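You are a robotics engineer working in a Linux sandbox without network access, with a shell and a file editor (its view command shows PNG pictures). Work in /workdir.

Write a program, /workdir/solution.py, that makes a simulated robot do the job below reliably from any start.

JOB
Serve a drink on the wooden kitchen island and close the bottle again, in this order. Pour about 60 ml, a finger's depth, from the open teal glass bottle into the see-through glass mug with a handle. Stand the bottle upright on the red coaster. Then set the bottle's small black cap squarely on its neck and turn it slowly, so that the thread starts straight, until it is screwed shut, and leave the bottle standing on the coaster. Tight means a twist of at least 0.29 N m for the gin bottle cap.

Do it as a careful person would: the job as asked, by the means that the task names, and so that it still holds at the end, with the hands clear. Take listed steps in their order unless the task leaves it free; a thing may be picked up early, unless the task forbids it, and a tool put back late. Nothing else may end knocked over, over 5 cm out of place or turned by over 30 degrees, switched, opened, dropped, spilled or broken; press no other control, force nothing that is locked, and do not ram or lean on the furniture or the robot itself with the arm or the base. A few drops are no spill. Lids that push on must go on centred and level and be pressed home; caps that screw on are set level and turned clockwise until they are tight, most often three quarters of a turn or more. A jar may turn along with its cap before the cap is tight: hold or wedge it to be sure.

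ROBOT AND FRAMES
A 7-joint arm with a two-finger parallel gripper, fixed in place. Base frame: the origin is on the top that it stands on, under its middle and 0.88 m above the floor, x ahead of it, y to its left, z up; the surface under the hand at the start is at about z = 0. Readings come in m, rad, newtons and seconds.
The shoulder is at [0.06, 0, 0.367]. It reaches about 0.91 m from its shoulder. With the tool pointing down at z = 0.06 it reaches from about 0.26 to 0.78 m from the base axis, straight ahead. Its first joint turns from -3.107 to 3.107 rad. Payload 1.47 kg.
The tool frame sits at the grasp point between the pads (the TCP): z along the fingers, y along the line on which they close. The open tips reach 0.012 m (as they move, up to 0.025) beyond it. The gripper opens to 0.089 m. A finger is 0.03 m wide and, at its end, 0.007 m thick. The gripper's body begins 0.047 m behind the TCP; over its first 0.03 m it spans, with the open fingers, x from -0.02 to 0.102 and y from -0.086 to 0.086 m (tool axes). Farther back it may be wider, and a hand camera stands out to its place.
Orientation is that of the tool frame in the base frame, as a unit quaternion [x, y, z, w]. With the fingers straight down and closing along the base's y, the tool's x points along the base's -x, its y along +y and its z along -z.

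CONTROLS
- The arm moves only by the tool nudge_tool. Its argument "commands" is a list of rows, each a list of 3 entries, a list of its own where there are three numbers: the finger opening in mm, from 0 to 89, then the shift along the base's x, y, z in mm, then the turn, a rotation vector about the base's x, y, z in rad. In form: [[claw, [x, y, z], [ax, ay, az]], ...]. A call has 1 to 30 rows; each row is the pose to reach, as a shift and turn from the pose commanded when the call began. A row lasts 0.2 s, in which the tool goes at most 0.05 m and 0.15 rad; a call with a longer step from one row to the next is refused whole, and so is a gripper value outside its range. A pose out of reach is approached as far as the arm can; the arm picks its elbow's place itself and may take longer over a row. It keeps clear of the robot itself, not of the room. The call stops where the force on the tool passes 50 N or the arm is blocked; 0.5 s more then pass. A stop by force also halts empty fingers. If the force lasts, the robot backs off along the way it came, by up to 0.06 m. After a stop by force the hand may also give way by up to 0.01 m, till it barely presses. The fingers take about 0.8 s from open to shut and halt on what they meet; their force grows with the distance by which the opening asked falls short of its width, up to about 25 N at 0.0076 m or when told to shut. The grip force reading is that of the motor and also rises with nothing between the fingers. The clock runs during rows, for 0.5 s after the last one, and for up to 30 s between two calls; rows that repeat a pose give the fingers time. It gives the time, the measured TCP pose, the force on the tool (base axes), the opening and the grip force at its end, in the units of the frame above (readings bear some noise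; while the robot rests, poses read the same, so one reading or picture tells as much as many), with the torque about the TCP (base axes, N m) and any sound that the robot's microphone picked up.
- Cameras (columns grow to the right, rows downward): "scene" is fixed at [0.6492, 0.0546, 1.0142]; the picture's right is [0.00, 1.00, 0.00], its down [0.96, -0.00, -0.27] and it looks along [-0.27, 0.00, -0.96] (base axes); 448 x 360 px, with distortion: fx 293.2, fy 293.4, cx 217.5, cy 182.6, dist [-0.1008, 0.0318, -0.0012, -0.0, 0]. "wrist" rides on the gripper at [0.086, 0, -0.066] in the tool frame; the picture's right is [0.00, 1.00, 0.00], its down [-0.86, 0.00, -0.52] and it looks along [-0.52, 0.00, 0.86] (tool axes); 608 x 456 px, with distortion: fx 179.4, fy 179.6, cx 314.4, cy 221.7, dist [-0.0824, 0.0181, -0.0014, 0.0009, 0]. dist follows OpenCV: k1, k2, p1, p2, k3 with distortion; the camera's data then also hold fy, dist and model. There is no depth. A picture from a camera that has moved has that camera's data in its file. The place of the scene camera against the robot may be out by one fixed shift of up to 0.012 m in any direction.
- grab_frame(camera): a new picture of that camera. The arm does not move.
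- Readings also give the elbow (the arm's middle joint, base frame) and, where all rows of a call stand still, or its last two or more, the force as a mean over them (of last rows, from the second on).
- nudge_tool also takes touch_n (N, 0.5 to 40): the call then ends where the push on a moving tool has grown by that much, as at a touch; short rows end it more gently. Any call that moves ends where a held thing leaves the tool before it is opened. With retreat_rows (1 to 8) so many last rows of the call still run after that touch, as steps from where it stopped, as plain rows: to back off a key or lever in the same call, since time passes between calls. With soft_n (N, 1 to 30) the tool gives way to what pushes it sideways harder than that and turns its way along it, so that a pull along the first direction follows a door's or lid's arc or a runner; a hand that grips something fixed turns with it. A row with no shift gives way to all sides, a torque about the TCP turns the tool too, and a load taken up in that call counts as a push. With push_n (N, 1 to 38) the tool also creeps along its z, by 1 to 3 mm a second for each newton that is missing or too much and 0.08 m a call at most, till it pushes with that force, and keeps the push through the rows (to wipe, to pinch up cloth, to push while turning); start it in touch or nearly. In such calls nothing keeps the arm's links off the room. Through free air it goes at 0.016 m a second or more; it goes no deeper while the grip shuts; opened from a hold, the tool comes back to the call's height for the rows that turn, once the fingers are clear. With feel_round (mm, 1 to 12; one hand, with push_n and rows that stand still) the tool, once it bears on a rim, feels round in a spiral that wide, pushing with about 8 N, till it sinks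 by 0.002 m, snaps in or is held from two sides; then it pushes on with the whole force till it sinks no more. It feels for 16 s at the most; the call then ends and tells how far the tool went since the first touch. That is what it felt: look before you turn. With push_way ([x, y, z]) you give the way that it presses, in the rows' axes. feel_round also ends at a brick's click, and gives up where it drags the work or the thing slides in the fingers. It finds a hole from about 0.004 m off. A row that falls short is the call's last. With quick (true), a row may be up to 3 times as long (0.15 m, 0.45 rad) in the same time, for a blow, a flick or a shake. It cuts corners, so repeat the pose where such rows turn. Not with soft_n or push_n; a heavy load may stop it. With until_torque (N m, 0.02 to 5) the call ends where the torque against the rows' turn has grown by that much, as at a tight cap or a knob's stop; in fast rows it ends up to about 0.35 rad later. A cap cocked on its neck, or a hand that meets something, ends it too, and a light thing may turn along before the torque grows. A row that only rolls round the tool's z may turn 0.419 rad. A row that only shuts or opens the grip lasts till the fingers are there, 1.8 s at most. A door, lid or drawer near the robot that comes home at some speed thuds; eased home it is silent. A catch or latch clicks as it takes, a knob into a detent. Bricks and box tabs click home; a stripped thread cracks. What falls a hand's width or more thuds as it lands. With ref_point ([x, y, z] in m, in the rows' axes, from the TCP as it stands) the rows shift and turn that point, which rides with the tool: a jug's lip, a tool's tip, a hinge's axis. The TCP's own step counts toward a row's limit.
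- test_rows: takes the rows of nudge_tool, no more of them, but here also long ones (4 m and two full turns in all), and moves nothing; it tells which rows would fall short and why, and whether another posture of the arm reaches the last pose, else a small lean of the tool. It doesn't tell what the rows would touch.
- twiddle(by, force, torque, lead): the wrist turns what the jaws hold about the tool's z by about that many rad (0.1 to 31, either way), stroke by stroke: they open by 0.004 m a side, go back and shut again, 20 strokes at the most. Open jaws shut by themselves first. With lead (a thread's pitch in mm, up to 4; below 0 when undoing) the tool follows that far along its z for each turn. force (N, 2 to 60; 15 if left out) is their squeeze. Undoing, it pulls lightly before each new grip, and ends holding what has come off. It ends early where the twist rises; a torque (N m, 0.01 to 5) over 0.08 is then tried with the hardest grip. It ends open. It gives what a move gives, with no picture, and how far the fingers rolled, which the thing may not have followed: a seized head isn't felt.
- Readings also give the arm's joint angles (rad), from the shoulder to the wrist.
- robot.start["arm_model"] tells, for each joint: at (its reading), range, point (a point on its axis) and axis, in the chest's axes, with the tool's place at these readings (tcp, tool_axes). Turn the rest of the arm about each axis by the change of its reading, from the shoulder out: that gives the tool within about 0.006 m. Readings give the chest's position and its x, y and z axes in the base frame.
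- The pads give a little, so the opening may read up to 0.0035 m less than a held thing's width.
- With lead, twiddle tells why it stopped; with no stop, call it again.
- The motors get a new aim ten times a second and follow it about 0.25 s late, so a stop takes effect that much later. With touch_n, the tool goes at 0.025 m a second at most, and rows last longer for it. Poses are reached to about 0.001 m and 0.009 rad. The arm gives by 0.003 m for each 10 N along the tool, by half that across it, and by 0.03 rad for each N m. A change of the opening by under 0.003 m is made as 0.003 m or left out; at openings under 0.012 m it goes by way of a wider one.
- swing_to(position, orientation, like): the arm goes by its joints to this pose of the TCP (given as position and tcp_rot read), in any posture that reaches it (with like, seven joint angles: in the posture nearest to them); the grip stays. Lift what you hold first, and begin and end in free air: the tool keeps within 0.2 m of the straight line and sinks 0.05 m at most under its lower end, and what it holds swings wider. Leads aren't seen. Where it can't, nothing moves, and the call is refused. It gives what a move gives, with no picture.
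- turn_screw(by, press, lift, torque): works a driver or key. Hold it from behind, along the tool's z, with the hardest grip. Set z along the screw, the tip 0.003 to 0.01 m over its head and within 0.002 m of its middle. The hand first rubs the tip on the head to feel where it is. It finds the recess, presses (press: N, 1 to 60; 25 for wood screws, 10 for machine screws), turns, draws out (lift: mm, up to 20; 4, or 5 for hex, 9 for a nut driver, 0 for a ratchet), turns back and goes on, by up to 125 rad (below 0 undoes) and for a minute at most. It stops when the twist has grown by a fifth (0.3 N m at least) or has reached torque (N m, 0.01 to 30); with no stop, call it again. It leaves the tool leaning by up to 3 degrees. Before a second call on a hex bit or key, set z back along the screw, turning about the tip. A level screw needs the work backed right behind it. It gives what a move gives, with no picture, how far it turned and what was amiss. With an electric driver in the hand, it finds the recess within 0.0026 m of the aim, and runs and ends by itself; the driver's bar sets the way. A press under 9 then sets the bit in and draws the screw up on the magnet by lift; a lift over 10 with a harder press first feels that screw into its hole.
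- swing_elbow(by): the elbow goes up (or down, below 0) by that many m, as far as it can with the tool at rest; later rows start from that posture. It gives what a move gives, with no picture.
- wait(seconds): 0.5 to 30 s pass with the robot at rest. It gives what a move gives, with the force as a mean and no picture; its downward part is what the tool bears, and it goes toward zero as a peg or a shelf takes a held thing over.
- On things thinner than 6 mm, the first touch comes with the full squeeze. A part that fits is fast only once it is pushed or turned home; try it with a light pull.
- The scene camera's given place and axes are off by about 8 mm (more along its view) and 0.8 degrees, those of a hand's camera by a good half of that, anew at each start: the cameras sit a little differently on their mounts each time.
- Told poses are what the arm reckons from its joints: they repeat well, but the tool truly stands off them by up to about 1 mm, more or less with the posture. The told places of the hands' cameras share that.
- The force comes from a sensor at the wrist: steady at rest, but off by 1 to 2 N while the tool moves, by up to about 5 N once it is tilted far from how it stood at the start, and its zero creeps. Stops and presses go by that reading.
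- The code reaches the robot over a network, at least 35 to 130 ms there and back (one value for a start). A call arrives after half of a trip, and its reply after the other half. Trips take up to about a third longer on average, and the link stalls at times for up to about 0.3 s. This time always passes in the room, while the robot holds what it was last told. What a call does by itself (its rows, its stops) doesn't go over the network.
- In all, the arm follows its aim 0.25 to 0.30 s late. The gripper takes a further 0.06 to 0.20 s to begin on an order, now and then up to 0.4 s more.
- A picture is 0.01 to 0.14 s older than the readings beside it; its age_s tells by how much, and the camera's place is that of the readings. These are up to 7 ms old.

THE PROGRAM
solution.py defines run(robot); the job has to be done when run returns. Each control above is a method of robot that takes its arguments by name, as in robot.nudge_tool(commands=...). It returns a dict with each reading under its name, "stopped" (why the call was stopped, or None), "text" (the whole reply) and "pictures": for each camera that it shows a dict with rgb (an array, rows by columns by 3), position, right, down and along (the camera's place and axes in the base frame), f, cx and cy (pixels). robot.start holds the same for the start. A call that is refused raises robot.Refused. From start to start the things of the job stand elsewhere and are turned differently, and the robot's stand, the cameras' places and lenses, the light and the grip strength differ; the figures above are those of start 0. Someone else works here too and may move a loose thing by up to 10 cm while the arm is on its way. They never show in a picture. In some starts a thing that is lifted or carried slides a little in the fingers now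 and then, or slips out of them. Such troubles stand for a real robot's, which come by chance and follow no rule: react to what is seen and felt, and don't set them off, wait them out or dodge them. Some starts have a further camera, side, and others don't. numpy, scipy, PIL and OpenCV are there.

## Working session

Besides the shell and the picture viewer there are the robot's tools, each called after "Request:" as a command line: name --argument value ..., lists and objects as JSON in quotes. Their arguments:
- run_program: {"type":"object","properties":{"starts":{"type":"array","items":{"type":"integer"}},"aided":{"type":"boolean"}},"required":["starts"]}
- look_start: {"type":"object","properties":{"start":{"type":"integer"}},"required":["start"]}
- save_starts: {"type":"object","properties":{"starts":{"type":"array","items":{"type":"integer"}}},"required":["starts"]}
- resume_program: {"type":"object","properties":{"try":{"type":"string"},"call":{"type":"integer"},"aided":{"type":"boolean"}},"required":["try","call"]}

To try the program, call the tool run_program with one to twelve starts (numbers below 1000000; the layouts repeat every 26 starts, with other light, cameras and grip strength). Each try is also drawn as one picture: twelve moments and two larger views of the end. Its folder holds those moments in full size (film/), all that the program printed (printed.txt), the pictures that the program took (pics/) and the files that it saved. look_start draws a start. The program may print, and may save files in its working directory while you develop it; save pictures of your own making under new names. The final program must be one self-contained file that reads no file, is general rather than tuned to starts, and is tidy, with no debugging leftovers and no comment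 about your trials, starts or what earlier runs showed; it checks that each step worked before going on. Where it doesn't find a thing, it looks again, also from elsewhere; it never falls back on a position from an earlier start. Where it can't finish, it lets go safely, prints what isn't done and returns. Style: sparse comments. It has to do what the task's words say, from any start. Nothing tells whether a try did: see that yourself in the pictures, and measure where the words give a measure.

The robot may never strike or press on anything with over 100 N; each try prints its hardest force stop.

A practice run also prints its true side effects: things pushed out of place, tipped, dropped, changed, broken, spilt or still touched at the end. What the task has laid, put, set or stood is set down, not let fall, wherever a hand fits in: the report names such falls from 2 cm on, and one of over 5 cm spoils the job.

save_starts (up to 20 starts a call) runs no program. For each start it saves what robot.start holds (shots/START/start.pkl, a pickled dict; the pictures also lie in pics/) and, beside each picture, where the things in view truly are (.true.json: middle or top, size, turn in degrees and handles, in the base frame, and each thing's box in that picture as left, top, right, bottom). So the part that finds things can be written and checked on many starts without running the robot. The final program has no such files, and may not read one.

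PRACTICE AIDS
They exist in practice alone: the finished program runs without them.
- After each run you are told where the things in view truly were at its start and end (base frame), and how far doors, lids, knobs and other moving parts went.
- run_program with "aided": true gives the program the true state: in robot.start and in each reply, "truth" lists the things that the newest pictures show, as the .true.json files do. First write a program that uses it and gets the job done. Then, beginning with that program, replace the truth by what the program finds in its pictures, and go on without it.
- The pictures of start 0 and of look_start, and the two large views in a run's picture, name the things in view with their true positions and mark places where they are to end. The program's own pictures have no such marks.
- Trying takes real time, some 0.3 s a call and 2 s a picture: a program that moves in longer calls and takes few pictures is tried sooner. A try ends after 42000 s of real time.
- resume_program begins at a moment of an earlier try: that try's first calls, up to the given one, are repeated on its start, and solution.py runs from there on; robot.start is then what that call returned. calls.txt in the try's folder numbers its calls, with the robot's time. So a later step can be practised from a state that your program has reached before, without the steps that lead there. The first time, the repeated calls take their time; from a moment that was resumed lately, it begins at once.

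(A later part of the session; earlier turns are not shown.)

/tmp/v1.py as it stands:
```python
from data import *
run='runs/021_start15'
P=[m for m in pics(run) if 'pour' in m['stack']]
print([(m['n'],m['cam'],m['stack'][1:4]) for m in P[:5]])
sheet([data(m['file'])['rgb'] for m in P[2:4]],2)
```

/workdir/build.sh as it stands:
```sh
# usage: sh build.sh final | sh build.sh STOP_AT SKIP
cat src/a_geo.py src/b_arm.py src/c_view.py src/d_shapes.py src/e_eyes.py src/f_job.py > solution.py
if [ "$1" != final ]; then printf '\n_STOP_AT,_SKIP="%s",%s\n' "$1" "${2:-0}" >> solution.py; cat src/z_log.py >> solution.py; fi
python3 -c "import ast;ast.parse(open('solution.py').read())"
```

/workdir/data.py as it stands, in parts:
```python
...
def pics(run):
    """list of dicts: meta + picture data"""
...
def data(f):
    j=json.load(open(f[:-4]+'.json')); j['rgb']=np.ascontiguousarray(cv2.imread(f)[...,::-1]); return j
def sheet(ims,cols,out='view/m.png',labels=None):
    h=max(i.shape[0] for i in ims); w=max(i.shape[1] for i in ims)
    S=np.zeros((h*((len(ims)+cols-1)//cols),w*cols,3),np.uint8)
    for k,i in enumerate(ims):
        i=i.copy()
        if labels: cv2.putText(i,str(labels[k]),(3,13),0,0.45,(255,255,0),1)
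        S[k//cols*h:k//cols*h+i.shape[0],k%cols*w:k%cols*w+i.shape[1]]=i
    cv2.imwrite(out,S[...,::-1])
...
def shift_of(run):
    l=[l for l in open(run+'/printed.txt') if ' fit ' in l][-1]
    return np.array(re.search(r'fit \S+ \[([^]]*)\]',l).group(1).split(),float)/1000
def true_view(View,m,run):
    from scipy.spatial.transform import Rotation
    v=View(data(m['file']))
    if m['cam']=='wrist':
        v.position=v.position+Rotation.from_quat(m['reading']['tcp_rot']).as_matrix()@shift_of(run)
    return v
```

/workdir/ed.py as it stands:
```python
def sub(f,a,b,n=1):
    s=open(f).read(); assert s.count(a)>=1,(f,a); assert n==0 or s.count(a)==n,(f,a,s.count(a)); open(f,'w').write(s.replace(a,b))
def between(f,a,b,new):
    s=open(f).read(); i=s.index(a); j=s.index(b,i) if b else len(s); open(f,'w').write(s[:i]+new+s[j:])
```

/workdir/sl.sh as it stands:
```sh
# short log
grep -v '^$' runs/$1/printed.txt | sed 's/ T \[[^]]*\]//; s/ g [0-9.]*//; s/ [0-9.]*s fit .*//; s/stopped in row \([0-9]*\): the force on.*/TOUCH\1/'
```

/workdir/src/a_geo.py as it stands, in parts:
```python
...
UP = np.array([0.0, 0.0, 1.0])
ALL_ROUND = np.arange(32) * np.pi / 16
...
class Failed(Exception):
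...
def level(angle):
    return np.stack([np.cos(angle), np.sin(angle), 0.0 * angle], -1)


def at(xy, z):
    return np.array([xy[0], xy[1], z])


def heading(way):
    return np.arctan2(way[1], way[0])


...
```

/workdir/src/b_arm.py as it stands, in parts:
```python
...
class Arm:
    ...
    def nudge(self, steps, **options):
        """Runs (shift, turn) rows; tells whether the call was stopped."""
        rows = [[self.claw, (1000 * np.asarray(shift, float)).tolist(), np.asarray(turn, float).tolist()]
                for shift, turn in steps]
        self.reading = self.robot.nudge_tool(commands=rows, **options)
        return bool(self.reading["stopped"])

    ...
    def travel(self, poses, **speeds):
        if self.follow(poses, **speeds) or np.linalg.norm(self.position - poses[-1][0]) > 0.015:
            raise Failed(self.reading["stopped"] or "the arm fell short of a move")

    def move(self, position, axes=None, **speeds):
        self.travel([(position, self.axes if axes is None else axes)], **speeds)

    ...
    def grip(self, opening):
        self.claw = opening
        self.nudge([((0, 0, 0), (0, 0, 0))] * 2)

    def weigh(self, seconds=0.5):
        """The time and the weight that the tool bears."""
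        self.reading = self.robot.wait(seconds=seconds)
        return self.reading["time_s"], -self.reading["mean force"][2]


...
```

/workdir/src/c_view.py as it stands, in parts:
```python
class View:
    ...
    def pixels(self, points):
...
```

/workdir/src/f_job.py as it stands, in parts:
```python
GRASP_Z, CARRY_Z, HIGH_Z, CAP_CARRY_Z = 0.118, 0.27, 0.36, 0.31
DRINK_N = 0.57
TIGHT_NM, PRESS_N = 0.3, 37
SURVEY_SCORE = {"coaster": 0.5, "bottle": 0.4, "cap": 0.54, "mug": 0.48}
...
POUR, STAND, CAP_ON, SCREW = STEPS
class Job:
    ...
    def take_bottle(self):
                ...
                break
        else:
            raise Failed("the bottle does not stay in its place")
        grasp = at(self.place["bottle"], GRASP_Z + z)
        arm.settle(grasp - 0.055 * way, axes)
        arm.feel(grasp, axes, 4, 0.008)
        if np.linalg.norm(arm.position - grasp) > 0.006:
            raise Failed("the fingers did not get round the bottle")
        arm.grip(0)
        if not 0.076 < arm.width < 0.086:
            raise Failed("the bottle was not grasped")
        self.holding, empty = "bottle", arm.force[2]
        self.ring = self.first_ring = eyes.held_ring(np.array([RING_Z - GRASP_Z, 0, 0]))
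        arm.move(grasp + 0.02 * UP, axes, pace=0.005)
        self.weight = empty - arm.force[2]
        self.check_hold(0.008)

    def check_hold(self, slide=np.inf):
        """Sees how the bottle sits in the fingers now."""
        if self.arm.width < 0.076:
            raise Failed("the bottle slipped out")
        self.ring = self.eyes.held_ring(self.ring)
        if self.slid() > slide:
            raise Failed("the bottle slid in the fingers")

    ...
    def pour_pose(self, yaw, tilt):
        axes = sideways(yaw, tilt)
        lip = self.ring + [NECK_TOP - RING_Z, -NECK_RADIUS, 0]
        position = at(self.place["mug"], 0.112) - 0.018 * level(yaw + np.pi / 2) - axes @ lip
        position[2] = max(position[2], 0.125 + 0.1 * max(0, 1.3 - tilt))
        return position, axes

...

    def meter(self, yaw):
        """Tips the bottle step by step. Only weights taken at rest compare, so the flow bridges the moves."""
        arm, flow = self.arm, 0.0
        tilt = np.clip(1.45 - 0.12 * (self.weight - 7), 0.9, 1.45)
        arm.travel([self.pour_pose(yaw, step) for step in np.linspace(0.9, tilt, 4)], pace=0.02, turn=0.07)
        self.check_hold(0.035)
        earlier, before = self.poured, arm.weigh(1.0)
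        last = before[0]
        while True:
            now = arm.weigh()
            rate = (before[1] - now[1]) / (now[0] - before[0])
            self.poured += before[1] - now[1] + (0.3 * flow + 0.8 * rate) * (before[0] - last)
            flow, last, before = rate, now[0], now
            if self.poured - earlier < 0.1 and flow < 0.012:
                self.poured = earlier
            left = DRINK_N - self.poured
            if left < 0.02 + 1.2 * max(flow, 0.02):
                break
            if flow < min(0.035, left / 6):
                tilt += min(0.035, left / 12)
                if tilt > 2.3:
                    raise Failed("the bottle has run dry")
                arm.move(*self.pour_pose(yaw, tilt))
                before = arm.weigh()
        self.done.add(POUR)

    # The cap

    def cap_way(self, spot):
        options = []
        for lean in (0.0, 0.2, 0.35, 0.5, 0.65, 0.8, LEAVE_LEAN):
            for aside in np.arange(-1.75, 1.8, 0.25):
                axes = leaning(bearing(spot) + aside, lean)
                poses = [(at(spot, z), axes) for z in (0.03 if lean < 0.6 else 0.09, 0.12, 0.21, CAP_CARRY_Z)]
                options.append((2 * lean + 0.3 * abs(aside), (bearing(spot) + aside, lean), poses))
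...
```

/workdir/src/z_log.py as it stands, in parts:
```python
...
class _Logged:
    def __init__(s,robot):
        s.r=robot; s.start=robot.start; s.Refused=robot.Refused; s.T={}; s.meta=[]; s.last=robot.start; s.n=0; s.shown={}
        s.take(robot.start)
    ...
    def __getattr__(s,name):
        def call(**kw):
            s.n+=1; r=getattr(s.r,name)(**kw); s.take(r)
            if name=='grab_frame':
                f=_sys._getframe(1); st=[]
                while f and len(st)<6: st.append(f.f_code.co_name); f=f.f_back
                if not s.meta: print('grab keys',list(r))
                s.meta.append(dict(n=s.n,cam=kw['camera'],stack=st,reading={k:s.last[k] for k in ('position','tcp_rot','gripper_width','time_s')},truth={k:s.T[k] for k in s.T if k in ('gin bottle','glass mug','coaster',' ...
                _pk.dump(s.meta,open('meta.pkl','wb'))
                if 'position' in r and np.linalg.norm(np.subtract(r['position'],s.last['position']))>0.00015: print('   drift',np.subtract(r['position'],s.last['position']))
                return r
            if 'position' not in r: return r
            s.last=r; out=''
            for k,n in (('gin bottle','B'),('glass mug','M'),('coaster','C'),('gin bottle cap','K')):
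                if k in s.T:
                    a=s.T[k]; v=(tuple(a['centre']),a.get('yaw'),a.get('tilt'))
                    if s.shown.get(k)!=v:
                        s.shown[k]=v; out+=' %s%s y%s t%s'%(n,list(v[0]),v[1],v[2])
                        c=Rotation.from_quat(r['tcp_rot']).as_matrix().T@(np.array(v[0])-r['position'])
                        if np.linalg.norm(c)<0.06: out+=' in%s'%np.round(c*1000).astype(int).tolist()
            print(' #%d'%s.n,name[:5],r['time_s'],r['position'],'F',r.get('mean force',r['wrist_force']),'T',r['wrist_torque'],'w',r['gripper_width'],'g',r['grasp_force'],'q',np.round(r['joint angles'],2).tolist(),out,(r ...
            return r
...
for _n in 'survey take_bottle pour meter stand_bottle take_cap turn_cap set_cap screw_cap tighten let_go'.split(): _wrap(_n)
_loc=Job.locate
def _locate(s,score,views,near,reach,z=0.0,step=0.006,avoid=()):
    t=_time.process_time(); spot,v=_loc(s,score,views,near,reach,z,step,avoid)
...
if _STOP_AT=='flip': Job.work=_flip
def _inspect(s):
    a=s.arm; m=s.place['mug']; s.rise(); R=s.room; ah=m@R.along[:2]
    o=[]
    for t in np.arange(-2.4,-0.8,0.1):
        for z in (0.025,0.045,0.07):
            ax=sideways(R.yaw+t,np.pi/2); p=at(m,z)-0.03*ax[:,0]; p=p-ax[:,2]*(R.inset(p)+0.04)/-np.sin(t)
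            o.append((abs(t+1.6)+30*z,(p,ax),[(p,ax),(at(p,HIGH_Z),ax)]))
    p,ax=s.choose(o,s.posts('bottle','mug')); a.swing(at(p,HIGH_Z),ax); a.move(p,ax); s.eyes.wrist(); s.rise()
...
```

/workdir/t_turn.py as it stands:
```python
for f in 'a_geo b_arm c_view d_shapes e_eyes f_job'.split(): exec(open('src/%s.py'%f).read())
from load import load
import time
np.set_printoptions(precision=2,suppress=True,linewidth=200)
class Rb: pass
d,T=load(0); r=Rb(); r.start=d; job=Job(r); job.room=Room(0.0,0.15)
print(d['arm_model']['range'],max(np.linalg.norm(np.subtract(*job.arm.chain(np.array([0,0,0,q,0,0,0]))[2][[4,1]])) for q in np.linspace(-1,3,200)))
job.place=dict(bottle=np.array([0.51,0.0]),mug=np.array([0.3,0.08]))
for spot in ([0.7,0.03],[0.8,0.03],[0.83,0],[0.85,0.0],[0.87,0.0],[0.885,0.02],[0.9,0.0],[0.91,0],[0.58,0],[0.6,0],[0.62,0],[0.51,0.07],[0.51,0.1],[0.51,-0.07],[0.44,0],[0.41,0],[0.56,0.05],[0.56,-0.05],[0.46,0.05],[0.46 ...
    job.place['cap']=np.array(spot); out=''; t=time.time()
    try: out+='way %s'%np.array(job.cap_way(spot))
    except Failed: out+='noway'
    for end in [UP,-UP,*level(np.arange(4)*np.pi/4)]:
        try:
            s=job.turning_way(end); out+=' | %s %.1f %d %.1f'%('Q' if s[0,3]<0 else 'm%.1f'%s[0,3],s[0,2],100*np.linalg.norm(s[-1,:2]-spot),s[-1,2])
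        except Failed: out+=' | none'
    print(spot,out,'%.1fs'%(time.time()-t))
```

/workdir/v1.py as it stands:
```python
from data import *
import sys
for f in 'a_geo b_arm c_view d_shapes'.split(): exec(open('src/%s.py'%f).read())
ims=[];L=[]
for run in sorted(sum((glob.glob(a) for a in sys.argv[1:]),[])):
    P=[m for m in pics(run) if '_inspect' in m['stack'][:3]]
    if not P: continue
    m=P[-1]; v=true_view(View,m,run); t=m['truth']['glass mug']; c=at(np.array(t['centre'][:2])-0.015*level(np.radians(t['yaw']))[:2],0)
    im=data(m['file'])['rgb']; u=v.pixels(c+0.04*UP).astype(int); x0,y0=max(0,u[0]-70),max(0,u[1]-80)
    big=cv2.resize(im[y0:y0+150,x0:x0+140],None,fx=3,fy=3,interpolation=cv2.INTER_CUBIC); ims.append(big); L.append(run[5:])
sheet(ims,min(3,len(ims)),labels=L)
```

```bash
cd /workdir && cat > e3.py <<'EOF'
from ed import *
f='src/f_job.py'
between(f,'        square = yaw if end[2] else heading(end)','''            ways = [(3 * lean''','''        for turn in ALL_ROUND[::2]:
            take, askew = (yaw, 0) if end[2] else (heading(end), 8 * abs(np.sin(2 * turn)))
            take += turn
''')
EOF
python3 e3.py; rm e3.py; python3 t_turn.py | cut -c1-170; sh build.sh level 0
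```

```text
[[-3.05433, 3.05433], [-2.02458, 2.05949], [-3.05433, 3.05433], [-0.05236, 3.15905], [-3.05433, 3.05433], [-1.65806, 3.10669], [-3.05433, 3.05433]] 0.6488892838091064
[0.7, 0.03] way [0.05 0.  ] | m0.0 -1.3 5 -1.3 | Q -1.3 5 -1.3 | m0.0 1.6 5 0.3 | m0.0 2.4 5 0.3 | m0.0 1.6 5 -1.3 | m0.0 -2.4 5 0.3 0.9s
[0.8, 0.03] way [0.04 0.2 ] | m0.4 -0.9 13 -1.3 | Q -2.5 13 -1.3 | m0.4 -0.0 13 -1.3 | m0.4 -0.8 13 -0.8 | m0.4 -0.0 13 -1.3 | m0.4 -0.8 13 -0.8 2.0s
[0.83, 0] way [0.   0.35] | m0.4 -0.5 17 -1.3 | m0.4 -0.5 17 -1.3 | m0.4 0.0 17 -1.3 | m0.8 -0.8 17 -0.8 | m0.4 0.0 17 -1.3 | m0.8 -0.8 17 -0.8 2.5s
[0.85, 0.0] way [0.   0.65] | m0.4 -0.1 19 -1.3 | m0.4 -0.1 19 -1.3 | m0.4 0.0 19 -1.3 | m0.8 -0.8 19 -0.8 | m0.4 0.0 19 -1.3 | m0.8 -0.8 19 -0.8 2.7s
[0.87, 0.0] way [0.   0.65] | m0.8 -0.5 21 -1.3 | m0.8 -0.5 21 -1.3 | m1.1 -0.8 21 -0.8 | m1.1 -0.8 21 -0.8 | m1.1 -0.8 21 -0.8 | m1.1 -0.8 21 -0.8 5.2s
[0.885, 0.02] way [0.02 0.65] | m0.8 -0.5 22 -1.3 | m0.8 -0.5 22 -1.3 | m0.8 -0.4 22 -1.7 | m0.8 -0.4 22 -1.3 | m0.8 -0.4 22 -1.3 | m0.8 -0.4 22 -1.3 6.2s
[0.9, 0.0] way [0.   0.65] | m1.1 -0.5 24 -1.3 | m1.1 -0.5 24 -1.3 | none | none | none | none 7.4s
[0.91, 0] way [0.  0.8] | none | none | none | none | none | none 7.6s
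[0.58, 0] noway | none | none | m0.8 -2.4 12 -1.3 | m0.8 -2.4 12 -1.3 | m0.8 -2.4 12 -1.3 | m0.8 -2.4 12 -1.3 2.7s
[0.6, 0] noway | m0.4 -2.1 10 -1.3 | m0.4 -2.1 10 -1.3 | m0.8 -2.0 10 -1.3 | m0.8 -2.0 10 -1.3 | m0.8 -2.0 10 -1.3 | m0.8 -2.0 10 -1.3 2.3s
[0.62, 0] way [-1.75  0.65] | m0.4 -2.1 9 -1.3 | m0.4 -2.1 9 -1.3 | m0.8 -1.6 9 -1.6 | m0.4 2.4 9 2.4 | m0.8 -1.6 9 -1.6 | m0.4 2.4 9 2.4 1.5s
[0.51, 0.07] way [-1.6   1.12] | m1.1 -1.7 16 -1.3 | m1.1 -1.7 16 -1.3 | m0.8 -1.6 16 -1.6 | m0.8 -2.4 16 -1.3 | m0.8 -1.6 16 -1.6 | m0.8 -2.4 16 -1.3 2.0s
[0.51, 0.1] way [1.22 0.  ] | m0.0 1.4 16 -1.3 | m0.0 1.4 16 -1.3 | m0.0 1.6 16 0.3 | m0.0 1.2 16 -0.9 | m0.0 1.6 16 -1.3 | m0.4 -0.8 16 -0.8 1.6s
[0.51, -0.07] noway | none | none | none | none | none | none 2.9s
[0.44, 0] way [-0.5   1.12] | none | none | none | none | none | none 2.8s
[0.41, 0] way [-0.75  0.5 ] | none | none | none | none | none | none 3.0s
[0.56, 0.05] way [-1.65  1.12] | m0.8 -2.1 11 -1.3 | m0.8 -2.1 11 -1.3 | m0.8 -1.6 11 -1.6 | m0.8 -2.4 11 -1.3 | m0.8 -1.6 11 -1.6 | m0.8 -2.4 11 -1.3 1.8s
[0.56, -0.05] noway | none | none | none | none | none | none 2.9s
[0.46, 0.05] way [-1.13  1.12] | m1.1 -1.7 21 -1.3 | m1.1 -1.7 21 -1.3 | m1.1 -1.6 21 -1.3 | m1.1 -1.2 21 -1.2 | m1.1 -1.6 21 -1.3 | m1.1 -1.2 21 -1.2 2.3s
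[0.46, -0.05] noway | none | none | none | none | none | none 2.6s
```

Request:
run_program --starts '[15,2,5,6,7,8,20,9]' --aided true

```text
start 15: the program ran to its end; ended at 97 s after 83 calls; force stops 0; side effects: none; picture: runs/022_start15/film.png
truly, at the start (base frame, m): gin bottle middle [0.492, -0.399, 0.122], turned 76.0 degrees; glass mug middle [0.206, -0.062, 0.05], turned -66.0 degrees; coaster middle [0.29, -0.205, 0.003], turned -49.0 degrees
truly, at the end (base frame, m): gin bottle middle [0.294, -0.204, 0.128], turned 54.0 degrees; glass mug middle [0.206, -0.062, 0.05], turned -65.0 degrees; coaster middle [0.29, -0.205, 0.003], turned -49.0 degrees

start 2: the program ran to its end; ended at 102 s after 81 calls; force stops 0; side effects: none; picture: runs/022_start2/film.png
truly, at the start (base frame, m): gin bottle middle [0.679, -0.035, 0.122], turned 115.0 degrees; glass mug middle [0.328, 0.097, 0.05], turned -166.0 degrees; coaster middle [0.514, 0.028, 0.003], turned -148.0 degrees; blender lid middle [0.35, -0.45, 0.3], turned 180.0 degrees; blender jug middle [0.325, -0.45, 0.203], turned -180.0 degrees; blender rotor middle [0.35, -0.45, 0.127], turned to -0.0 degrees (shut 0.0, open 360.0); blender speed dial middle [0.35, -0.362, 0.048], turned to 0.0 degrees (shut 0.0, open 120.0); jug blender middle [0.35, -0.45, 0.067], turned 180.0 degrees; milk jug middle [0.26, -0.162, 0.065], turned 90.0 degrees; mixer head middle [0.69, -0.441, 0.247], turned to -0.0 degrees (shut 0.0, open 52.0); strawberry middle [0.378, -0.189, 0.017], turned 1.0 degrees; strawberry middle [0.417, -0.195, 0.017], turned -13.0 degrees; frothing jug middle [0.086, -0.413, 0.097], turned 130.0 degrees; strawberry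 middle [0.461, -0.194, 0.016], turned -20.0 degrees; strawberry middle [0.425, -0.161, 0.016], turned 22.0 degrees; strawberry middle [0.373, -0.139, 0.015], turned -3.0 degrees
truly, at the end (base frame, m): gin bottle middle [0.517, 0.029, 0.128], turned 98.0 degrees; glass mug middle [0.328, 0.097, 0.05], turned -166.0 degrees; coaster middle [0.514, 0.028, 0.003], turned -148.0 degrees
truly, parts that move: blender rotor turns from 0 (shut) to 360 (open) degrees: -0 at the start, -0 to -0 on the way, -0 at the end; blender speed dial turns from 0 (shut) to 120 (open) degrees: 0 at the start, 0 to 0 on the way, 0 at the end; mixer head turns from 0 (shut) to 52 (open) degrees: -0 at the start, -0 to -0 on the way, -0 at the end; mixer whisk turns from 0 (shut) to 360 (open) degrees: -0 at the start, -0 to -0 on the way, -0 at the end

start 5: the program ran to its end; ended at 108 s after 86 calls; force stops 0; side effects: none; picture: runs/022_start5/film.png
truly, at the start (base frame, m): gin bottle middle [0.653, -0.012, 0.122], turned -142.0 degrees; glass mug middle [0.265, -0.012, 0.05], turned -103.0 degrees; coaster middle [0.508, 0.041, 0.003], turned -101.0 degrees
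truly, at the end (base frame, m): gin bottle middle [0.507, 0.046, 0.128], turned -148.0 degrees; glass mug middle [0.265, -0.012, 0.05], turned -103.0 degrees; coaster middle [0.508, 0.041, 0.003], turned -101.0 degrees
truly, parts that move: mixer whisk turns from 0 (shut) to 360 (open) degrees: -0 at the start, -0 to -0 on the way, -0 at the end

start 6: the program ran to its end; ended at 119 s after 95 calls; force stops 0; side effects: none; picture: runs/022_start6/film.png
truly, at the start (base frame, m): gin bottle middle [0.64, 0.114, 0.122], turned -98.0 degrees; glass mug middle [0.203, 0.097, 0.05], turned -160.0 degrees; coaster middle [0.466, 0.059, 0.003], turned 114.0 degrees; strawberry middle [0.402, -0.141, 0.015], turned -105.0 degrees; strawberry middle [0.323, -0.139, 0.015], turned -3.0 degrees; strawberry middle [0.375, -0.161, 0.016], turned 22.0 degrees; milk jug middle [0.21, -0.162, 0.065], turned 90.0 degrees; punnet middle [0.37, -0.17, 0.015], turned 0.0 degrees; cream jug middle [0.54, -0.173, 0.045], turned 90.0 degrees; strawberry middle [0.367, -0.195, 0.017], turned -13.0 degrees; strawberry middle [0.411, -0.194, 0.016], turned -20.0 degrees; strawberry middle [0.328, -0.189, 0.017], turned 1.0 degrees
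truly, at the end (base frame, m): gin bottle middle [0.467, 0.065, 0.128], turned -121.0 degrees; glass mug middle [0.203, 0.097, 0.05], turned -159.0 degrees; coaster middle [0.466, 0.059, 0.003], turned 114.0 degrees

start 7: the program ran to its end; ended at 122 s after 104 calls; force stops 0; side effects: none; picture: runs/022_start7/film.png
truly, at the start (base frame, m): gin bottle middle [0.659, -0.005, 0.122], turned -150.0 degrees; glass mug middle [0.297, 0.047, 0.05], turned -179.0 degrees; coaster middle [0.486, -0.035, 0.003], turned 84.0 degrees; milk jug middle [0.26, -0.162, 0.065], turned 90.0 degrees; blender lid middle [0.35, -0.45, 0.3], turned 180.0 degrees; strawberry middle [0.373, -0.139, 0.015], turned -3.0 degrees; strawberry middle [0.425, -0.161, 0.016], turned 22.0 degrees; strawberry middle [0.378, -0.189, 0.017], turned 1.0 degrees; strawberry middle [0.452, -0.141, 0.015], turned -105.0 degrees; strawberry middle [0.417, -0.195, 0.017], turned -13.0 degrees; punnet middle [0.42, -0.17, 0.015], turned 0.0 degrees; strawberry middle [0.461, -0.194, 0.016], turned -20.0 degrees; blender jug middle [0.325, -0.45, 0.203], turned -180.0 degrees; cream jug middle [0.59, -0.173, 0.045], turned 90.0 degrees
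truly, at the end (base frame, m): gin bottle middle [0.486, -0.027, 0.128], turned -173.0 degrees; glass mug middle [0.297, 0.047, 0.05], turned -179.0 degrees; coaster middle [0.486, -0.035, 0.003], turned 84.0 degrees
truly, parts that move: mixer whisk turns from 0 (shut) to 360 (open) degrees: -0 at the start, -0 to -0 on the way, -0 at the end; blender speed dial turns from 0 (shut) to 120 (open) degrees: 0 at the start, 0 to 0 on the way, 0 at the end

start 8: the program ran to its end; ended at 107 s after 90 calls; force stops 0; side effects: none; picture: runs/022_start8/film.png
truly, at the start (base frame, m): gin bottle middle [0.662, 0.048, 0.122], turned 94.0 degrees; glass mug middle [0.302, -0.004, 0.05], turned -63.0 degrees; coaster middle [0.516, 0.077, 0.003], turned 177.0 degrees; blender lid middle [0.35, -0.45, 0.3], turned 180.0 degrees; blender jug middle [0.325, -0.45, 0.203], turned -180.0 degrees; blender rotor middle [0.35, -0.45, 0.127], turned to -0.0 degrees (shut 0.0, open 360.0); milk jug middle [0.26, -0.162, 0.065], turned 90.0 degrees; blender speed dial middle [0.35, -0.362, 0.048], turned to 0.0 degrees (shut 0.0, open 120.0); strawberry middle [0.417, -0.195, 0.017], turned -13.0 degrees; strawberry middle [0.378, -0.189, 0.017], turned 1.0 degrees; strawberry middle [0.461, -0.194, 0.016], turned -20.0 degrees; strawberry middle [0.425, -0.161, 0.016], turned 22.0 degrees; strawberry middle [0.373, -0.139, 0.015], turned -3.0 degrees; punnet middle [0.42, -0.17, 0.015], turned 0.0 degrees; mixer head middle [0.69, -0.441, 0.247], turned to -0.0 degrees (shut 0.0, open 52.0); strawberry middle [0.452, -0.141, 0.015], turned -105.0 degrees
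truly, at the end (base frame, m): gin bottle middle [0.516, 0.074, 0.128], turned 83.0 degrees; glass mug middle [0.302, -0.004, 0.05], turned -63.0 degrees; coaster middle [0.516, 0.077, 0.003], turned 177.0 degrees
truly, parts that move: blender rotor turns from 0 (shut) to 360 (open) degrees: -0 at the start, -0 to -0 on the way, -0 at the end; blender speed dial turns from 0 (shut) to 120 (open) degrees: 0 at the start, 0 to 0 on the way, 0 at the end; mixer head turns from 0 (shut) to 52 (open) degrees: -0 at the start, -0 to -0 on the way, -0 at the end; mixer whisk turns from 0 (shut) to 360 (open) degrees: -0 at the start, -0 to -0 on the way, -0 at the end

start 20: the program ran to its end; ended at 105 s after 83 calls; force stops 0; side effects: none; picture: runs/022_start20/film.png
truly, at the start (base frame, m): gin bottle middle [0.584, -0.629, 0.122], turned 135.0 degrees; glass mug middle [0.157, -0.181, 0.05], turned 13.0 degrees; coaster middle [0.371, -0.264, 0.003], turned 77.0 degrees
truly, at the end (base frame, m): gin bottle middle [0.375, -0.266, 0.128], turned 84.0 degrees; glass mug middle [0.157, -0.181, 0.05], turned 13.0 degrees; coaster middle [0.371, -0.264, 0.003], turned 77.0 degrees
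truly, parts that move: mixer whisk turns from 0 (shut) to 360 (open) degrees: -0 at the start, -0 to -0 on the way, -0 at the end; waffle iron switch turns from -7 (shut) to 7 (open) degrees: -7 at the start, -7 to -7 on the way, -7 at the end; waffle iron lid turns from 0 (shut) to 95 (open) degrees: -0 at the start, -0 to -0 on the way, -0 at the end; mixer head turns from 0 (shut) to 52 (open) degrees: -0 at the start, -0 to -0 on the way, -0 at the end

start 9: the program ran to its end; ended at 98 s after 79 calls; force stops 0; side effects: none; picture: runs/022_start9/film.png
truly, at the start (base frame, m): gin bottle middle [0.65, -0.031, 0.122], turned -179.0 degrees; glass mug middle [0.335, 0.051, 0.05], turned -147.0 degrees; coaster middle [0.512, 0.108, 0.003], turned -13.0 degrees; milk jug middle [0.26, -0.162, 0.065], turned 90.0 degrees; strawberry middle [0.373, -0.139, 0.015], turned -3.0 degrees; strawberry middle [0.452, -0.141, 0.015], turned -105.0 degrees; strawberry middle [0.425, -0.161, 0.016], turned 22.0 degrees; strawberry middle [0.378, -0.189, 0.017], turned 1.0 degrees; punnet middle [0.42, -0.17, 0.015], turned 0.0 degrees; strawberry middle [0.417, -0.195, 0.017], turned -13.0 degrees; strawberry middle [0.461, -0.194, 0.016], turned -20.0 degrees; cream jug middle [0.59, -0.173, 0.045], turned 90.0 degrees; blender lid middle [0.35, -0.45, 0.3], turned 180.0 degrees
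truly, at the end (base frame, m): gin bottle middle [0.511, 0.112, 0.128], turned -173.0 degrees; glass mug middle [0.335, 0.051, 0.05], turned -146.0 degrees; coaster middle [0.512, 0.108, 0.003], turned -13.0 degrees
truly, parts that move: mixer whisk turns from 0 (shut) to 360 (open) degrees: -0 at the start, -0 to -0 on the way, -0 at the end
```

```bash
cd /workdir; cat > ms.sh <<'EOF'
# meter summary
for r in "$@"; do echo "## $r"; sh sl.sh $r | grep -E 'Trouble|inspect failed|Traceback'; sh sl.sh $r | sed -n '/== meter/,/== stand_bottle/p' | grep -E 'wait|poured|nudge' | sed -E 's/ #[0-9]+ nudge.*/>/; s/ #[0-9]+ wait ([0-9.]+) \[[^]]*\] F \[[^,]*, [^,]*, -([^]]*)\].*/\2/; s/(\.[0-9]{3})[0-9]+/\1/g' | tr '\n' ' '; echo; done
EOF
sh ms.sh $(ls runs | grep ^022); python3 v1.py 'runs/022*'
```

```text
## 022_start15
> 7.73 7.73 > 7.67 7.66 > 7.71 7.71 > 7.57 7.58 > 7.6 7.6 > 7.6 7.59 > 7.66 7.62 7.58 7.53 7.52 > 7.28 7.2 7.16 7.1   poured 0.524 weight 6.9 > 
## 022_start2
> 6.54 6.54 > 6.49 6.51 > 6.81 6.82 > 6.8 6.76 6.79 > 6.69 6.67 > 6.54 6.56 > 6.89 6.86 > 6.64 6.57 6.5 6.48 > 6.46 6.41   poured 0.497 weight 6.8 > 
## 022_start20
> 6.31 6.3 > 6.58 6.59 > 6.66 6.68 > 6.8 6.8 > 6.49 6.49 > 6.67 6.69 > 6.82 6.79 > 6.84 6.77 6.71 6.65 6.63 > 6.26 6.19   poured 0.586 weight 6.800 > 
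## 022_start5
> 6.6 6.63 > 6.84 6.83 > 6.81 6.79 > 6.82 6.82 > 6.74 6.76 > 6.93 6.94 > 6.92 6.88 6.87 > 6.9 6.9 > 6.7 6.62 6.57 6.51 6.47 6.46 > 6.38 6.35   poured 0.554 weight 7.199 > 
## 022_start6
> 7.35 7.35 > 7.23 7.24 > 7.33 7.31 > 7.36 7.36 > 7.41 7.41 > 7.39 7.4 > 7.42 7.39 > 7.47 7.45 > 7.35 7.34 > 7.53 7.54 > 7.45 7.44 > 7.41 7.37 7.33 7.28 7.22 7.17 7.16 > 7.12 7.11   poured 0.531 weight 8.3 > 
## 022_start7
> 4.62 4.6 > 4.65 4.67 > 4.76 4.75 > 4.68 4.67 > 4.69 4.69 > 4.75 4.75 > 4.66 4.66 > 4.79 4.79 > 4.81 4.79 > 4.81 4.83 > 4.77 4.77 > 4.69 4.71 > 4.93 4.92 > 4.72 4.74 > 4.85 4.85 > 4.76 4.7 4.67 > 4.42 4.32   poured 0.462 weight 9.2 > 
## 022_start8
> 6.36 6.37 > 6.45 6.46 > 6.49 6.48 > 6.46 6.44 > 6.46 6.47 > 6.45 6.45 > 6.48 6.49 > 6.51 6.5 > 6.49 6.49 > 6.5 6.48 > 6.47 6.41 6.37 6.34 > 6.08 6.03 5.97   poured 0.489 weight 8.0 > 
## 022_start9
> 6.48 6.48 > 6.36 6.34 > 6.36 6.38 > 6.46 6.44 > 6.43 6.43 > 6.5 6.47 > 6.51 6.51 > 6.53 6.46 6.44 > 6.26 6.14   poured 0.481 weight 6.9 > 
```

View /workdir/view/m.png

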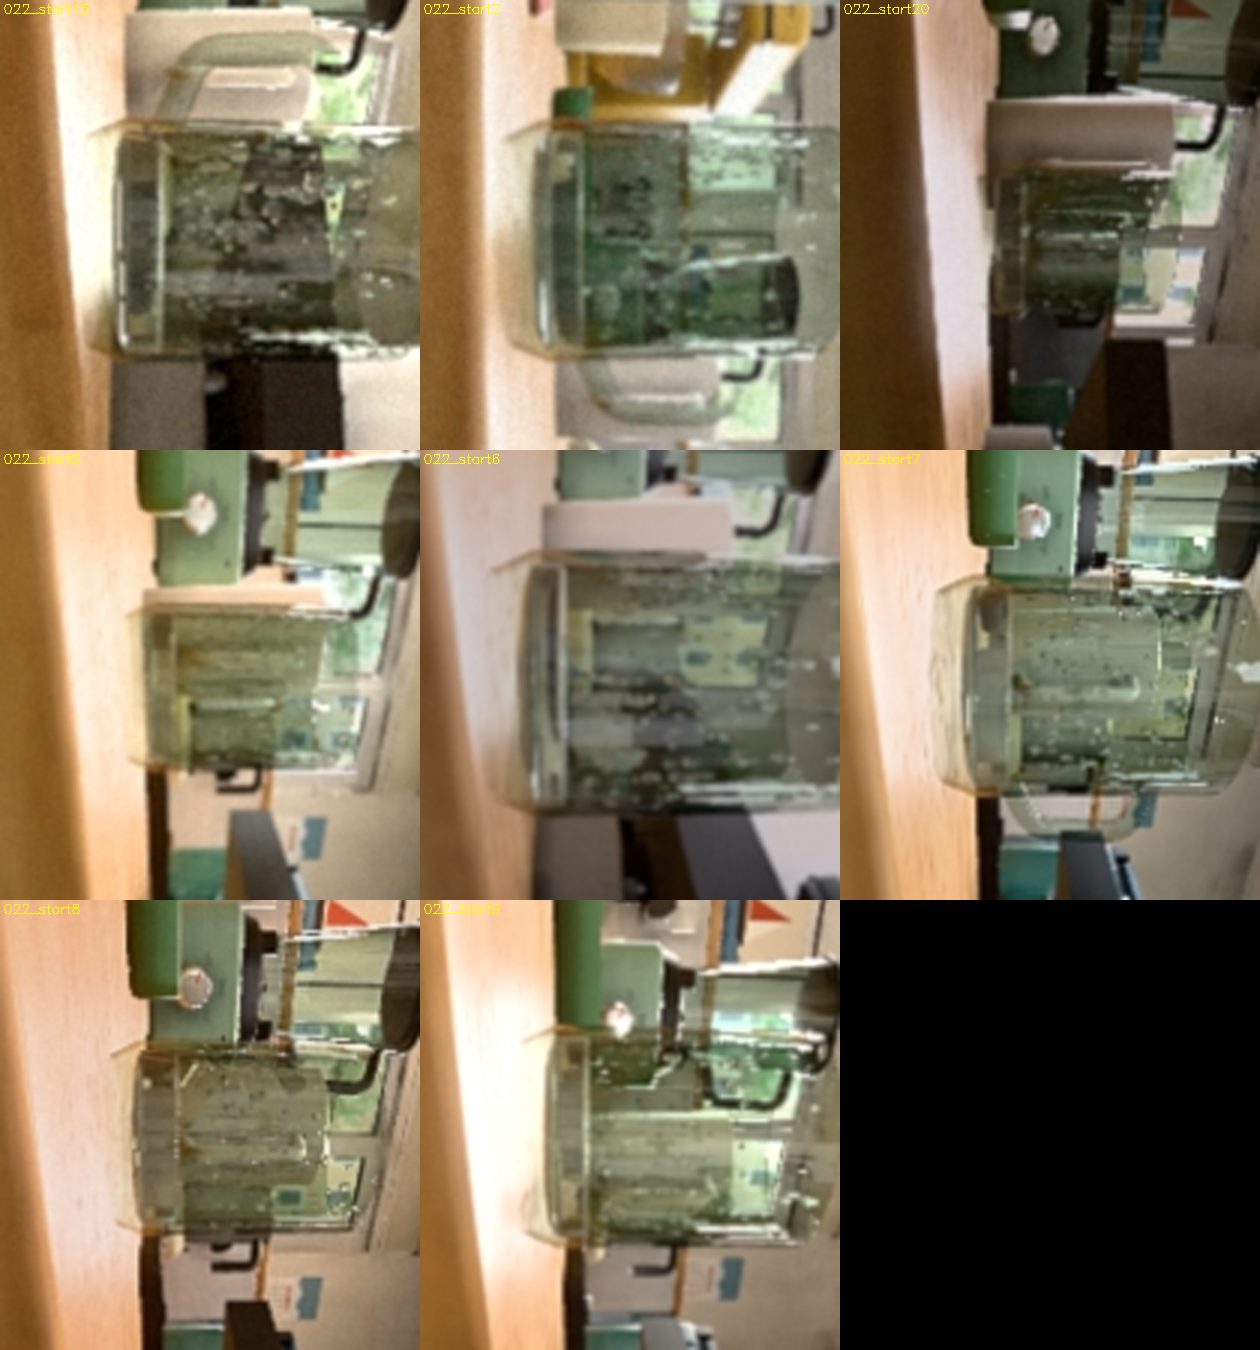

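```bash
cd /workdir && cat > t_lev2.py <<'EOF'
from data import *
import sys
for f in 'a_geo b_arm c_view d_shapes'.split(): exec(open('src/%s.py'%f).read())
ims=[];L=[]
for run in sorted(sum((glob.glob(a) for a in sys.argv[1:]),[])):
    P=[m for m in pics(run) if '_inspect' in m['stack'][:3]]
    if not P: continue
    m=P[-1]; v=true_view(View,m,run); t=m['truth']['glass mug']; c=at(np.array(t['centre'][:2])-0.015*level(np.radians(t['yaw']))[:2],0)
    f=heading(v.position-c); A=f+np.linspace(-1.2,1.2,260); Z=np.linspace(0.04,-0.005,361)
    pts=c+0.0345*level(A)[None]+Z[:,None,None]*UP; u=v.pixels(pts).astype(np.float32)
    im=cv2.remap(data(m['file'])['rgb'],u[...,0],u[...,1],cv2.INTER_CUBIC).astype(float); im=(255*(im/np.percentile(im,99)).clip(0,1)**0.8).astype(np.uint8)
    im=np.hstack([im,np.zeros((361,50,3),np.uint8)])
    for z in range(0,40):
        y=(40-z)*8; cv2.line(im,(260,y),(266+8*(z%5==0),y),(255,255,255),1)
        if z%5==0: cv2.putText(im,str(z),(278,y+4),0,0.4,(255,255,255),1)
    pl=[l.split()[1][:5] for l in open(run+'/printed.txt') if 'poured' in l]
    ims.append(im); L.append('%s %s cz%.0f'%(run[10:],pl[0],1000*v.position[2]))
sheet(ims,4,labels=L)
EOF
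python3 t_lev2.py 'runs/022*'
```

```text
(no output)
```

View /workdir/view/m.png

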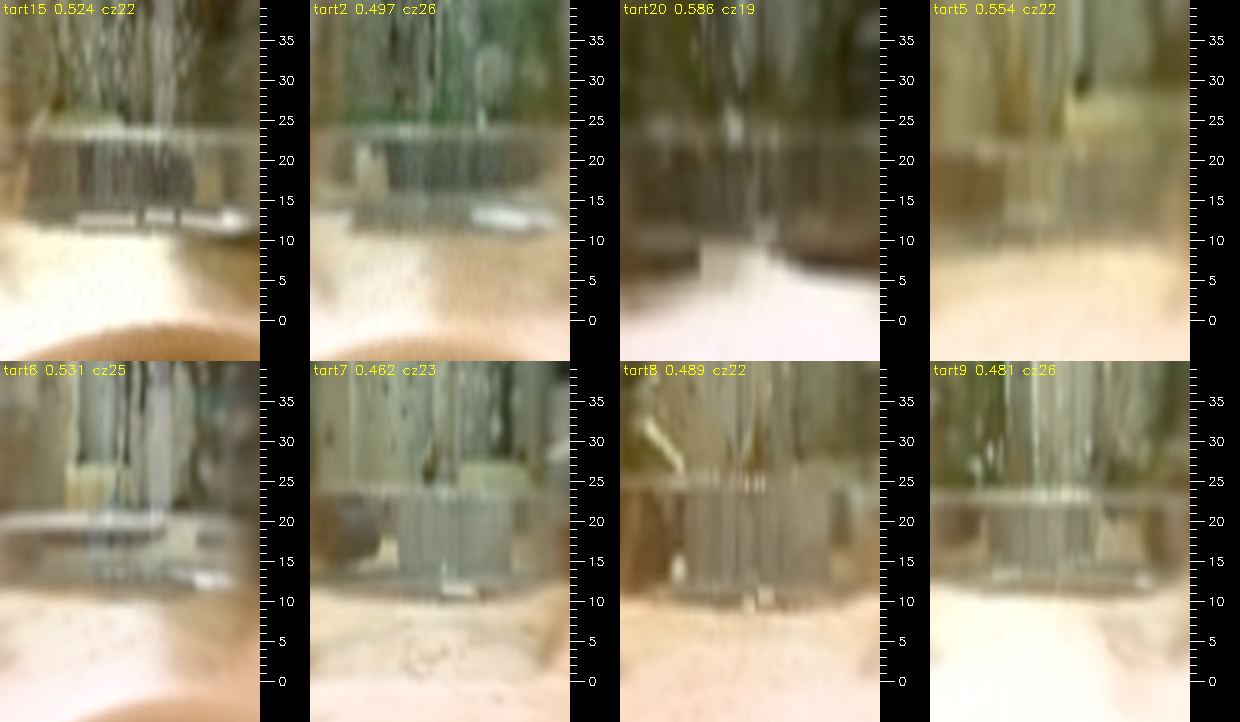

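```bash
cd /workdir && sed -n 50,62p runs/022_start8/calls.txt | cut -c1-400; grep -v '^$' runs/016_start3/printed.txt | cut -c1-200 | head -70
```

```text
50 52.7 s wait
51 53.8 s nudge_tool
52 54.8 s wait
53 55.9 s wait
54 56.9 s nudge_tool
55 58.0 s wait
56 59.0 s wait
57 60.0 s nudge_tool
58 61.1 s wait
59 62.2 s wait
60 63.2 s nudge_tool
61 64.2 s wait
62 65.4 s wait
over [-1.8, 0] 65.9 [0.501, 0.1154, 0.2781] z [-0.0104 -0.0046] F [0.0, -0.1, -0.3] T [0.01, 0.0, -0.01] cap [0.501, 0.116, 0.263] 1 bot [0.502, 0.116, 0.128] 0 
   down 67.3 [0.5014, 0.1156, 0.276] z [-0.0104 -0.0046] F [0.0, 0.0, 0.4] T [0.01, 0.0, -0.01] cap [0.501, 0.116, 0.261] 1 bot [0.502, 0.116, 0.127] 0 stopped in row 4: th
over [-1.2, 0] 70.0 [0.5012, 0.1162, 0.2788] z [0.0007 0.0019] F [0.1, 0.0, -0.3] T [0.01, 0.0, -0.01] cap [0.501, 0.117, 0.264] 0 bot [0.502, 0.116, 0.127] 0 
   down 71.5 [0.5009, 0.1158, 0.2757] z [0.0007 0.0019] F [0.2, 0.0, 0.4] T [0.01, -0.01, -0.01] cap [0.501, 0.116, 0.261] 0 bot [0.502, 0.116, 0.127] 0 stopped in row 4: th
over [1.8, 0] 74.3 [0.5038, 0.1166, 0.2796] z [-0.0029 -0.0075] F [-0.1, -0.2, -0.3] T [0.03, -0.02, -0.01] cap [0.504, 0.116, 0.265] 0 bot [0.502, 0.116, 0.127] 0 
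   down 75.8 [0.5042, 0.1165, 0.2757] z [-0.0029 -0.0075] F [0.2, -0.2, 0.3] T [0.03, 0.04, -0.01] cap [0.504, 0.117, 0.261] 0 bot [0.502, 0.116, 0.127] 0 stopped in row 4: th
over [1.2, 0] 78.6 [0.5028, 0.1158, 0.2789] z [0.0007 0.0019] F [0.0, 0.0, -0.3] T [0.01, 0.0, -0.01] cap [0.503, 0.116, 0.264] 0 bot [0.502, 0.116, 0.127] 0 
   down 80.4 [0.5029, 0.1161, 0.2666] z [0.0007 0.0019] F [0.0, -0.2, -0.1] T [0.03, -0.01, 0.0] cap [0.503, 0.116, 0.252] 0 bot [0.502, 0.116, 0.127] 0 
over [0, 1.8] 83.2 [0.5027, 0.1176, 0.2791] z [0.0007 0.0019] F [0.3, 0.0, -0.3] T [0.0, 0.05, 0.0] cap [0.503, 0.118, 0.264] 0 bot [0.502, 0.116, 0.127] 0 
   down 84.6 [0.5031, 0.1174, 0.2758] z [0.0007 0.0019] F [-0.1, -0.1, 0.3] T [0.01, -0.01, -0.01] cap [0.503, 0.118, 0.261] 0 bot [0.502, 0.116, 0.127] 0 stopped in row 4: th
over [0, 1.2] 87.4 [0.5017, 0.1167, 0.2798] z [0.0007 0.0019] F [0.1, 0.1, -0.4] T [-0.02, 0.0, -0.01] cap [0.502, 0.117, 0.265] 0 bot [0.502, 0.116, 0.127] 0 
   down 88.8 [0.5019, 0.1168, 0.276] z [0.0007 0.0019] F [0.1, 0.1, 0.3] T [-0.02, 0.03, -0.01] cap [0.502, 0.117, 0.261] 0 bot [0.502, 0.116, 0.127] 0 stopped in row 4: th
over [0, -1.8] 91.6 [0.5018, 0.1144, 0.2796] z [ 0.0019 -0.0007] F [-0.2, -0.1, -0.2] T [0.02, -0.04, -0.01] cap [0.502, 0.115, 0.265] 0 bot [0.502, 0.116, 0.127] 0 
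   down 93.1 [0.5024, 0.1148, 0.2758] z [0.0007 0.0019] F [0.0, -0.1, 0.2] T [0.0, 0.01, -0.01] cap [0.502, 0.115, 0.261] 0 bot [0.502, 0.116, 0.127] 0 stopped in row 4: th
over [0, -1.2] 95.8 [0.502, 0.1147, 0.2788] z [0.0007 0.0019] F [0.2, 0.2, -0.3] T [-0.03, 0.01, -0.01] cap [0.502, 0.115, 0.264] 0 bot [0.502, 0.116, 0.127] 0 
   down 97.3 [0.5029, 0.1151, 0.2758] z [0.0007 0.0019] F [-0.1, 0.1, 0.5] T [-0.02, 0.01, -0.01] cap [0.503, 0.115, 0.261] 0 bot [0.503, 0.116, 0.127] 0 stopped in row 4: th
over [-0.6, 0] 100.1 [0.5022, 0.1159, 0.2797] z [0.0007 0.0019] F [0.2, 0.0, -0.3] T [-0.01, 0.02, -0.01] cap [0.502, 0.116, 0.265] 0 bot [0.502, 0.116, 0.127] 0 
   down 101.9 [0.5019, 0.1161, 0.2673] z [0.0007 0.0019] F [0.0, 0.3, 0.0] T [-0.04, -0.01, 0.0] cap [0.502, 0.116, 0.252] 0 bot [0.502, 0.116, 0.127] 0 
over [0.6, 0] 104.7 [0.503, 0.1152, 0.2792] z [-0.0049  0.004 ] F [0.0, 0.3, -0.3] T [-0.05, -0.01, -0.01] cap [0.503, 0.115, 0.264] 0 bot [0.502, 0.116, 0.127] 0 
   down 106.6 [0.5028, 0.1153, 0.2671] z [-0.0049  0.004 ] F [0.2, 0.2, -0.1] T [-0.04, 0.02, -0.01] cap [0.503, 0.116, 0.252] 0 bot [0.502, 0.116, 0.127] 0 
over [0, 0.6] 109.3 [0.5022, 0.117, 0.2791] z [ 0.0008 -0.0089] F [0.2, 0.0, -0.4] T [0.0, 0.02, -0.01] cap [0.502, 0.117, 0.264] 0 bot [0.502, 0.116, 0.127] 0 
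   down 110.7 [0.502, 0.1171, 0.2756] z [ 0.0008 -0.0089] F [0.1, 0.0, 0.2] T [-0.01, 0.03, 0.0] cap [0.502, 0.117, 0.261] 0 bot [0.503, 0.116, 0.127] 0 stopped in row 4: th
over [0, -0.6] 113.5 [0.502, 0.1152, 0.2789] z [0.0045 0.0004] F [0.0, 0.3, -0.2] T [-0.05, -0.01, -0.01] cap [0.502, 0.116, 0.264] 0 bot [0.503, 0.116, 0.127] 0 
   down 114.9 [0.502, 0.1154, 0.2752] z [0.0045 0.0004] F [0.2, 0.1, -0.2] T [-0.02, 0.02, 0.0] cap [0.502, 0.116, 0.26] 0 bot [0.502, 0.116, 0.127] 0 stopped in row 4: th
```

```bash
cd /workdir && cat > e3.py <<'EOF'
from ed import *
f='src/f_job.py'
between(f,'    def meter(self, yaw):','    # The cap','''    def meter(self, yaw):
        """Tips the bottle step by step, from short of the tilt at which its weight says that it will run."""
        arm, tilt = self.arm, np.clip(1.53 - 0.065 * (self.weight - 7), 1.0, 1.53)
        arm.travel([self.pour_pose(yaw, step) for step in np.linspace(0.9, tilt, 4)], pace=0.02, turn=0.07)
        self.check_hold(0.035)
        while self.poured < DRINK_N - 0.04:
            tilt += min(0.04, (DRINK_N + 0.03 - self.poured) / 8)
            if tilt > 2.3:
                raise Failed("the bottle has run dry")
            arm.move(*self.pour_pose(yaw, tilt))
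            self.poured += self.let_run()
        self.done.add(POUR)

    def let_run(self):
        """Rests while the flow ebbs; tells the weight poured. Readings only compare within one rest."""
        began, readings = self.arm.reading["time_s"] - 0.1, [self.arm.weigh()]
        while True:
            readings.append(self.arm.weigh())
            times, weights = np.transpose(readings)
            above_lip = np.polyfit(np.exp((began - times) / EBB_S), weights, 1)[0]
            to_come = above_lip * np.exp((began - times[-1] - 0.9) / EBB_S)
            if self.poured + above_lip - 0.9 * to_come > DRINK_N or to_come < 0.06 and len(readings) > 2:
                return above_lip - to_come if above_lip > 0.1 or self.poured > 0.1 else 0.0

''')
sub(f,'DRINK_N = 0.57\n','DRINK_N, EBB_S = 0.6, 4.5\n')
sub(f,'''        arm.grip(0)
        if not 0.076 < arm.width < 0.086:
            raise Failed("the bottle was not grasped")
        self.holding, empty = "bottle", arm.force[2]
''','''        empty = arm.force[2]
        arm.grip(0)
        if not 0.076 < arm.width < 0.086:
            raise Failed("the bottle was not grasped")
        self.holding = "bottle"
''')
f='src/z_log.py'
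sub(f,"            s.last=r; out=''\n","            s.last=r; out=''; s.calls.append(dict(n=s.n,name=name,**{k:r.get(k) for k in ('time_s','position','tcp_rot','mean force','wrist_torque')})); _pk.dump(s.calls,open('calls.pkl','wb'))\n")
sub(f,"s.meta=[];","s.meta=[]; s.calls=[];")
sub(f,"_loc=Job.locate\n","""_lr=Job.let_run
def _let_run(s):
    r=_lr(s); print('  > ran %.3f at %.2f'%(r,np.degrees(np.arctan2(s.arm.axes[2,1],s.arm.axes[2,0])))); return r
Job.let_run=_let_run
_loc=Job.locate
""")
EOF
python3 e3.py; rm e3.py; sh build.sh none 0
```

```text
(no output)
```

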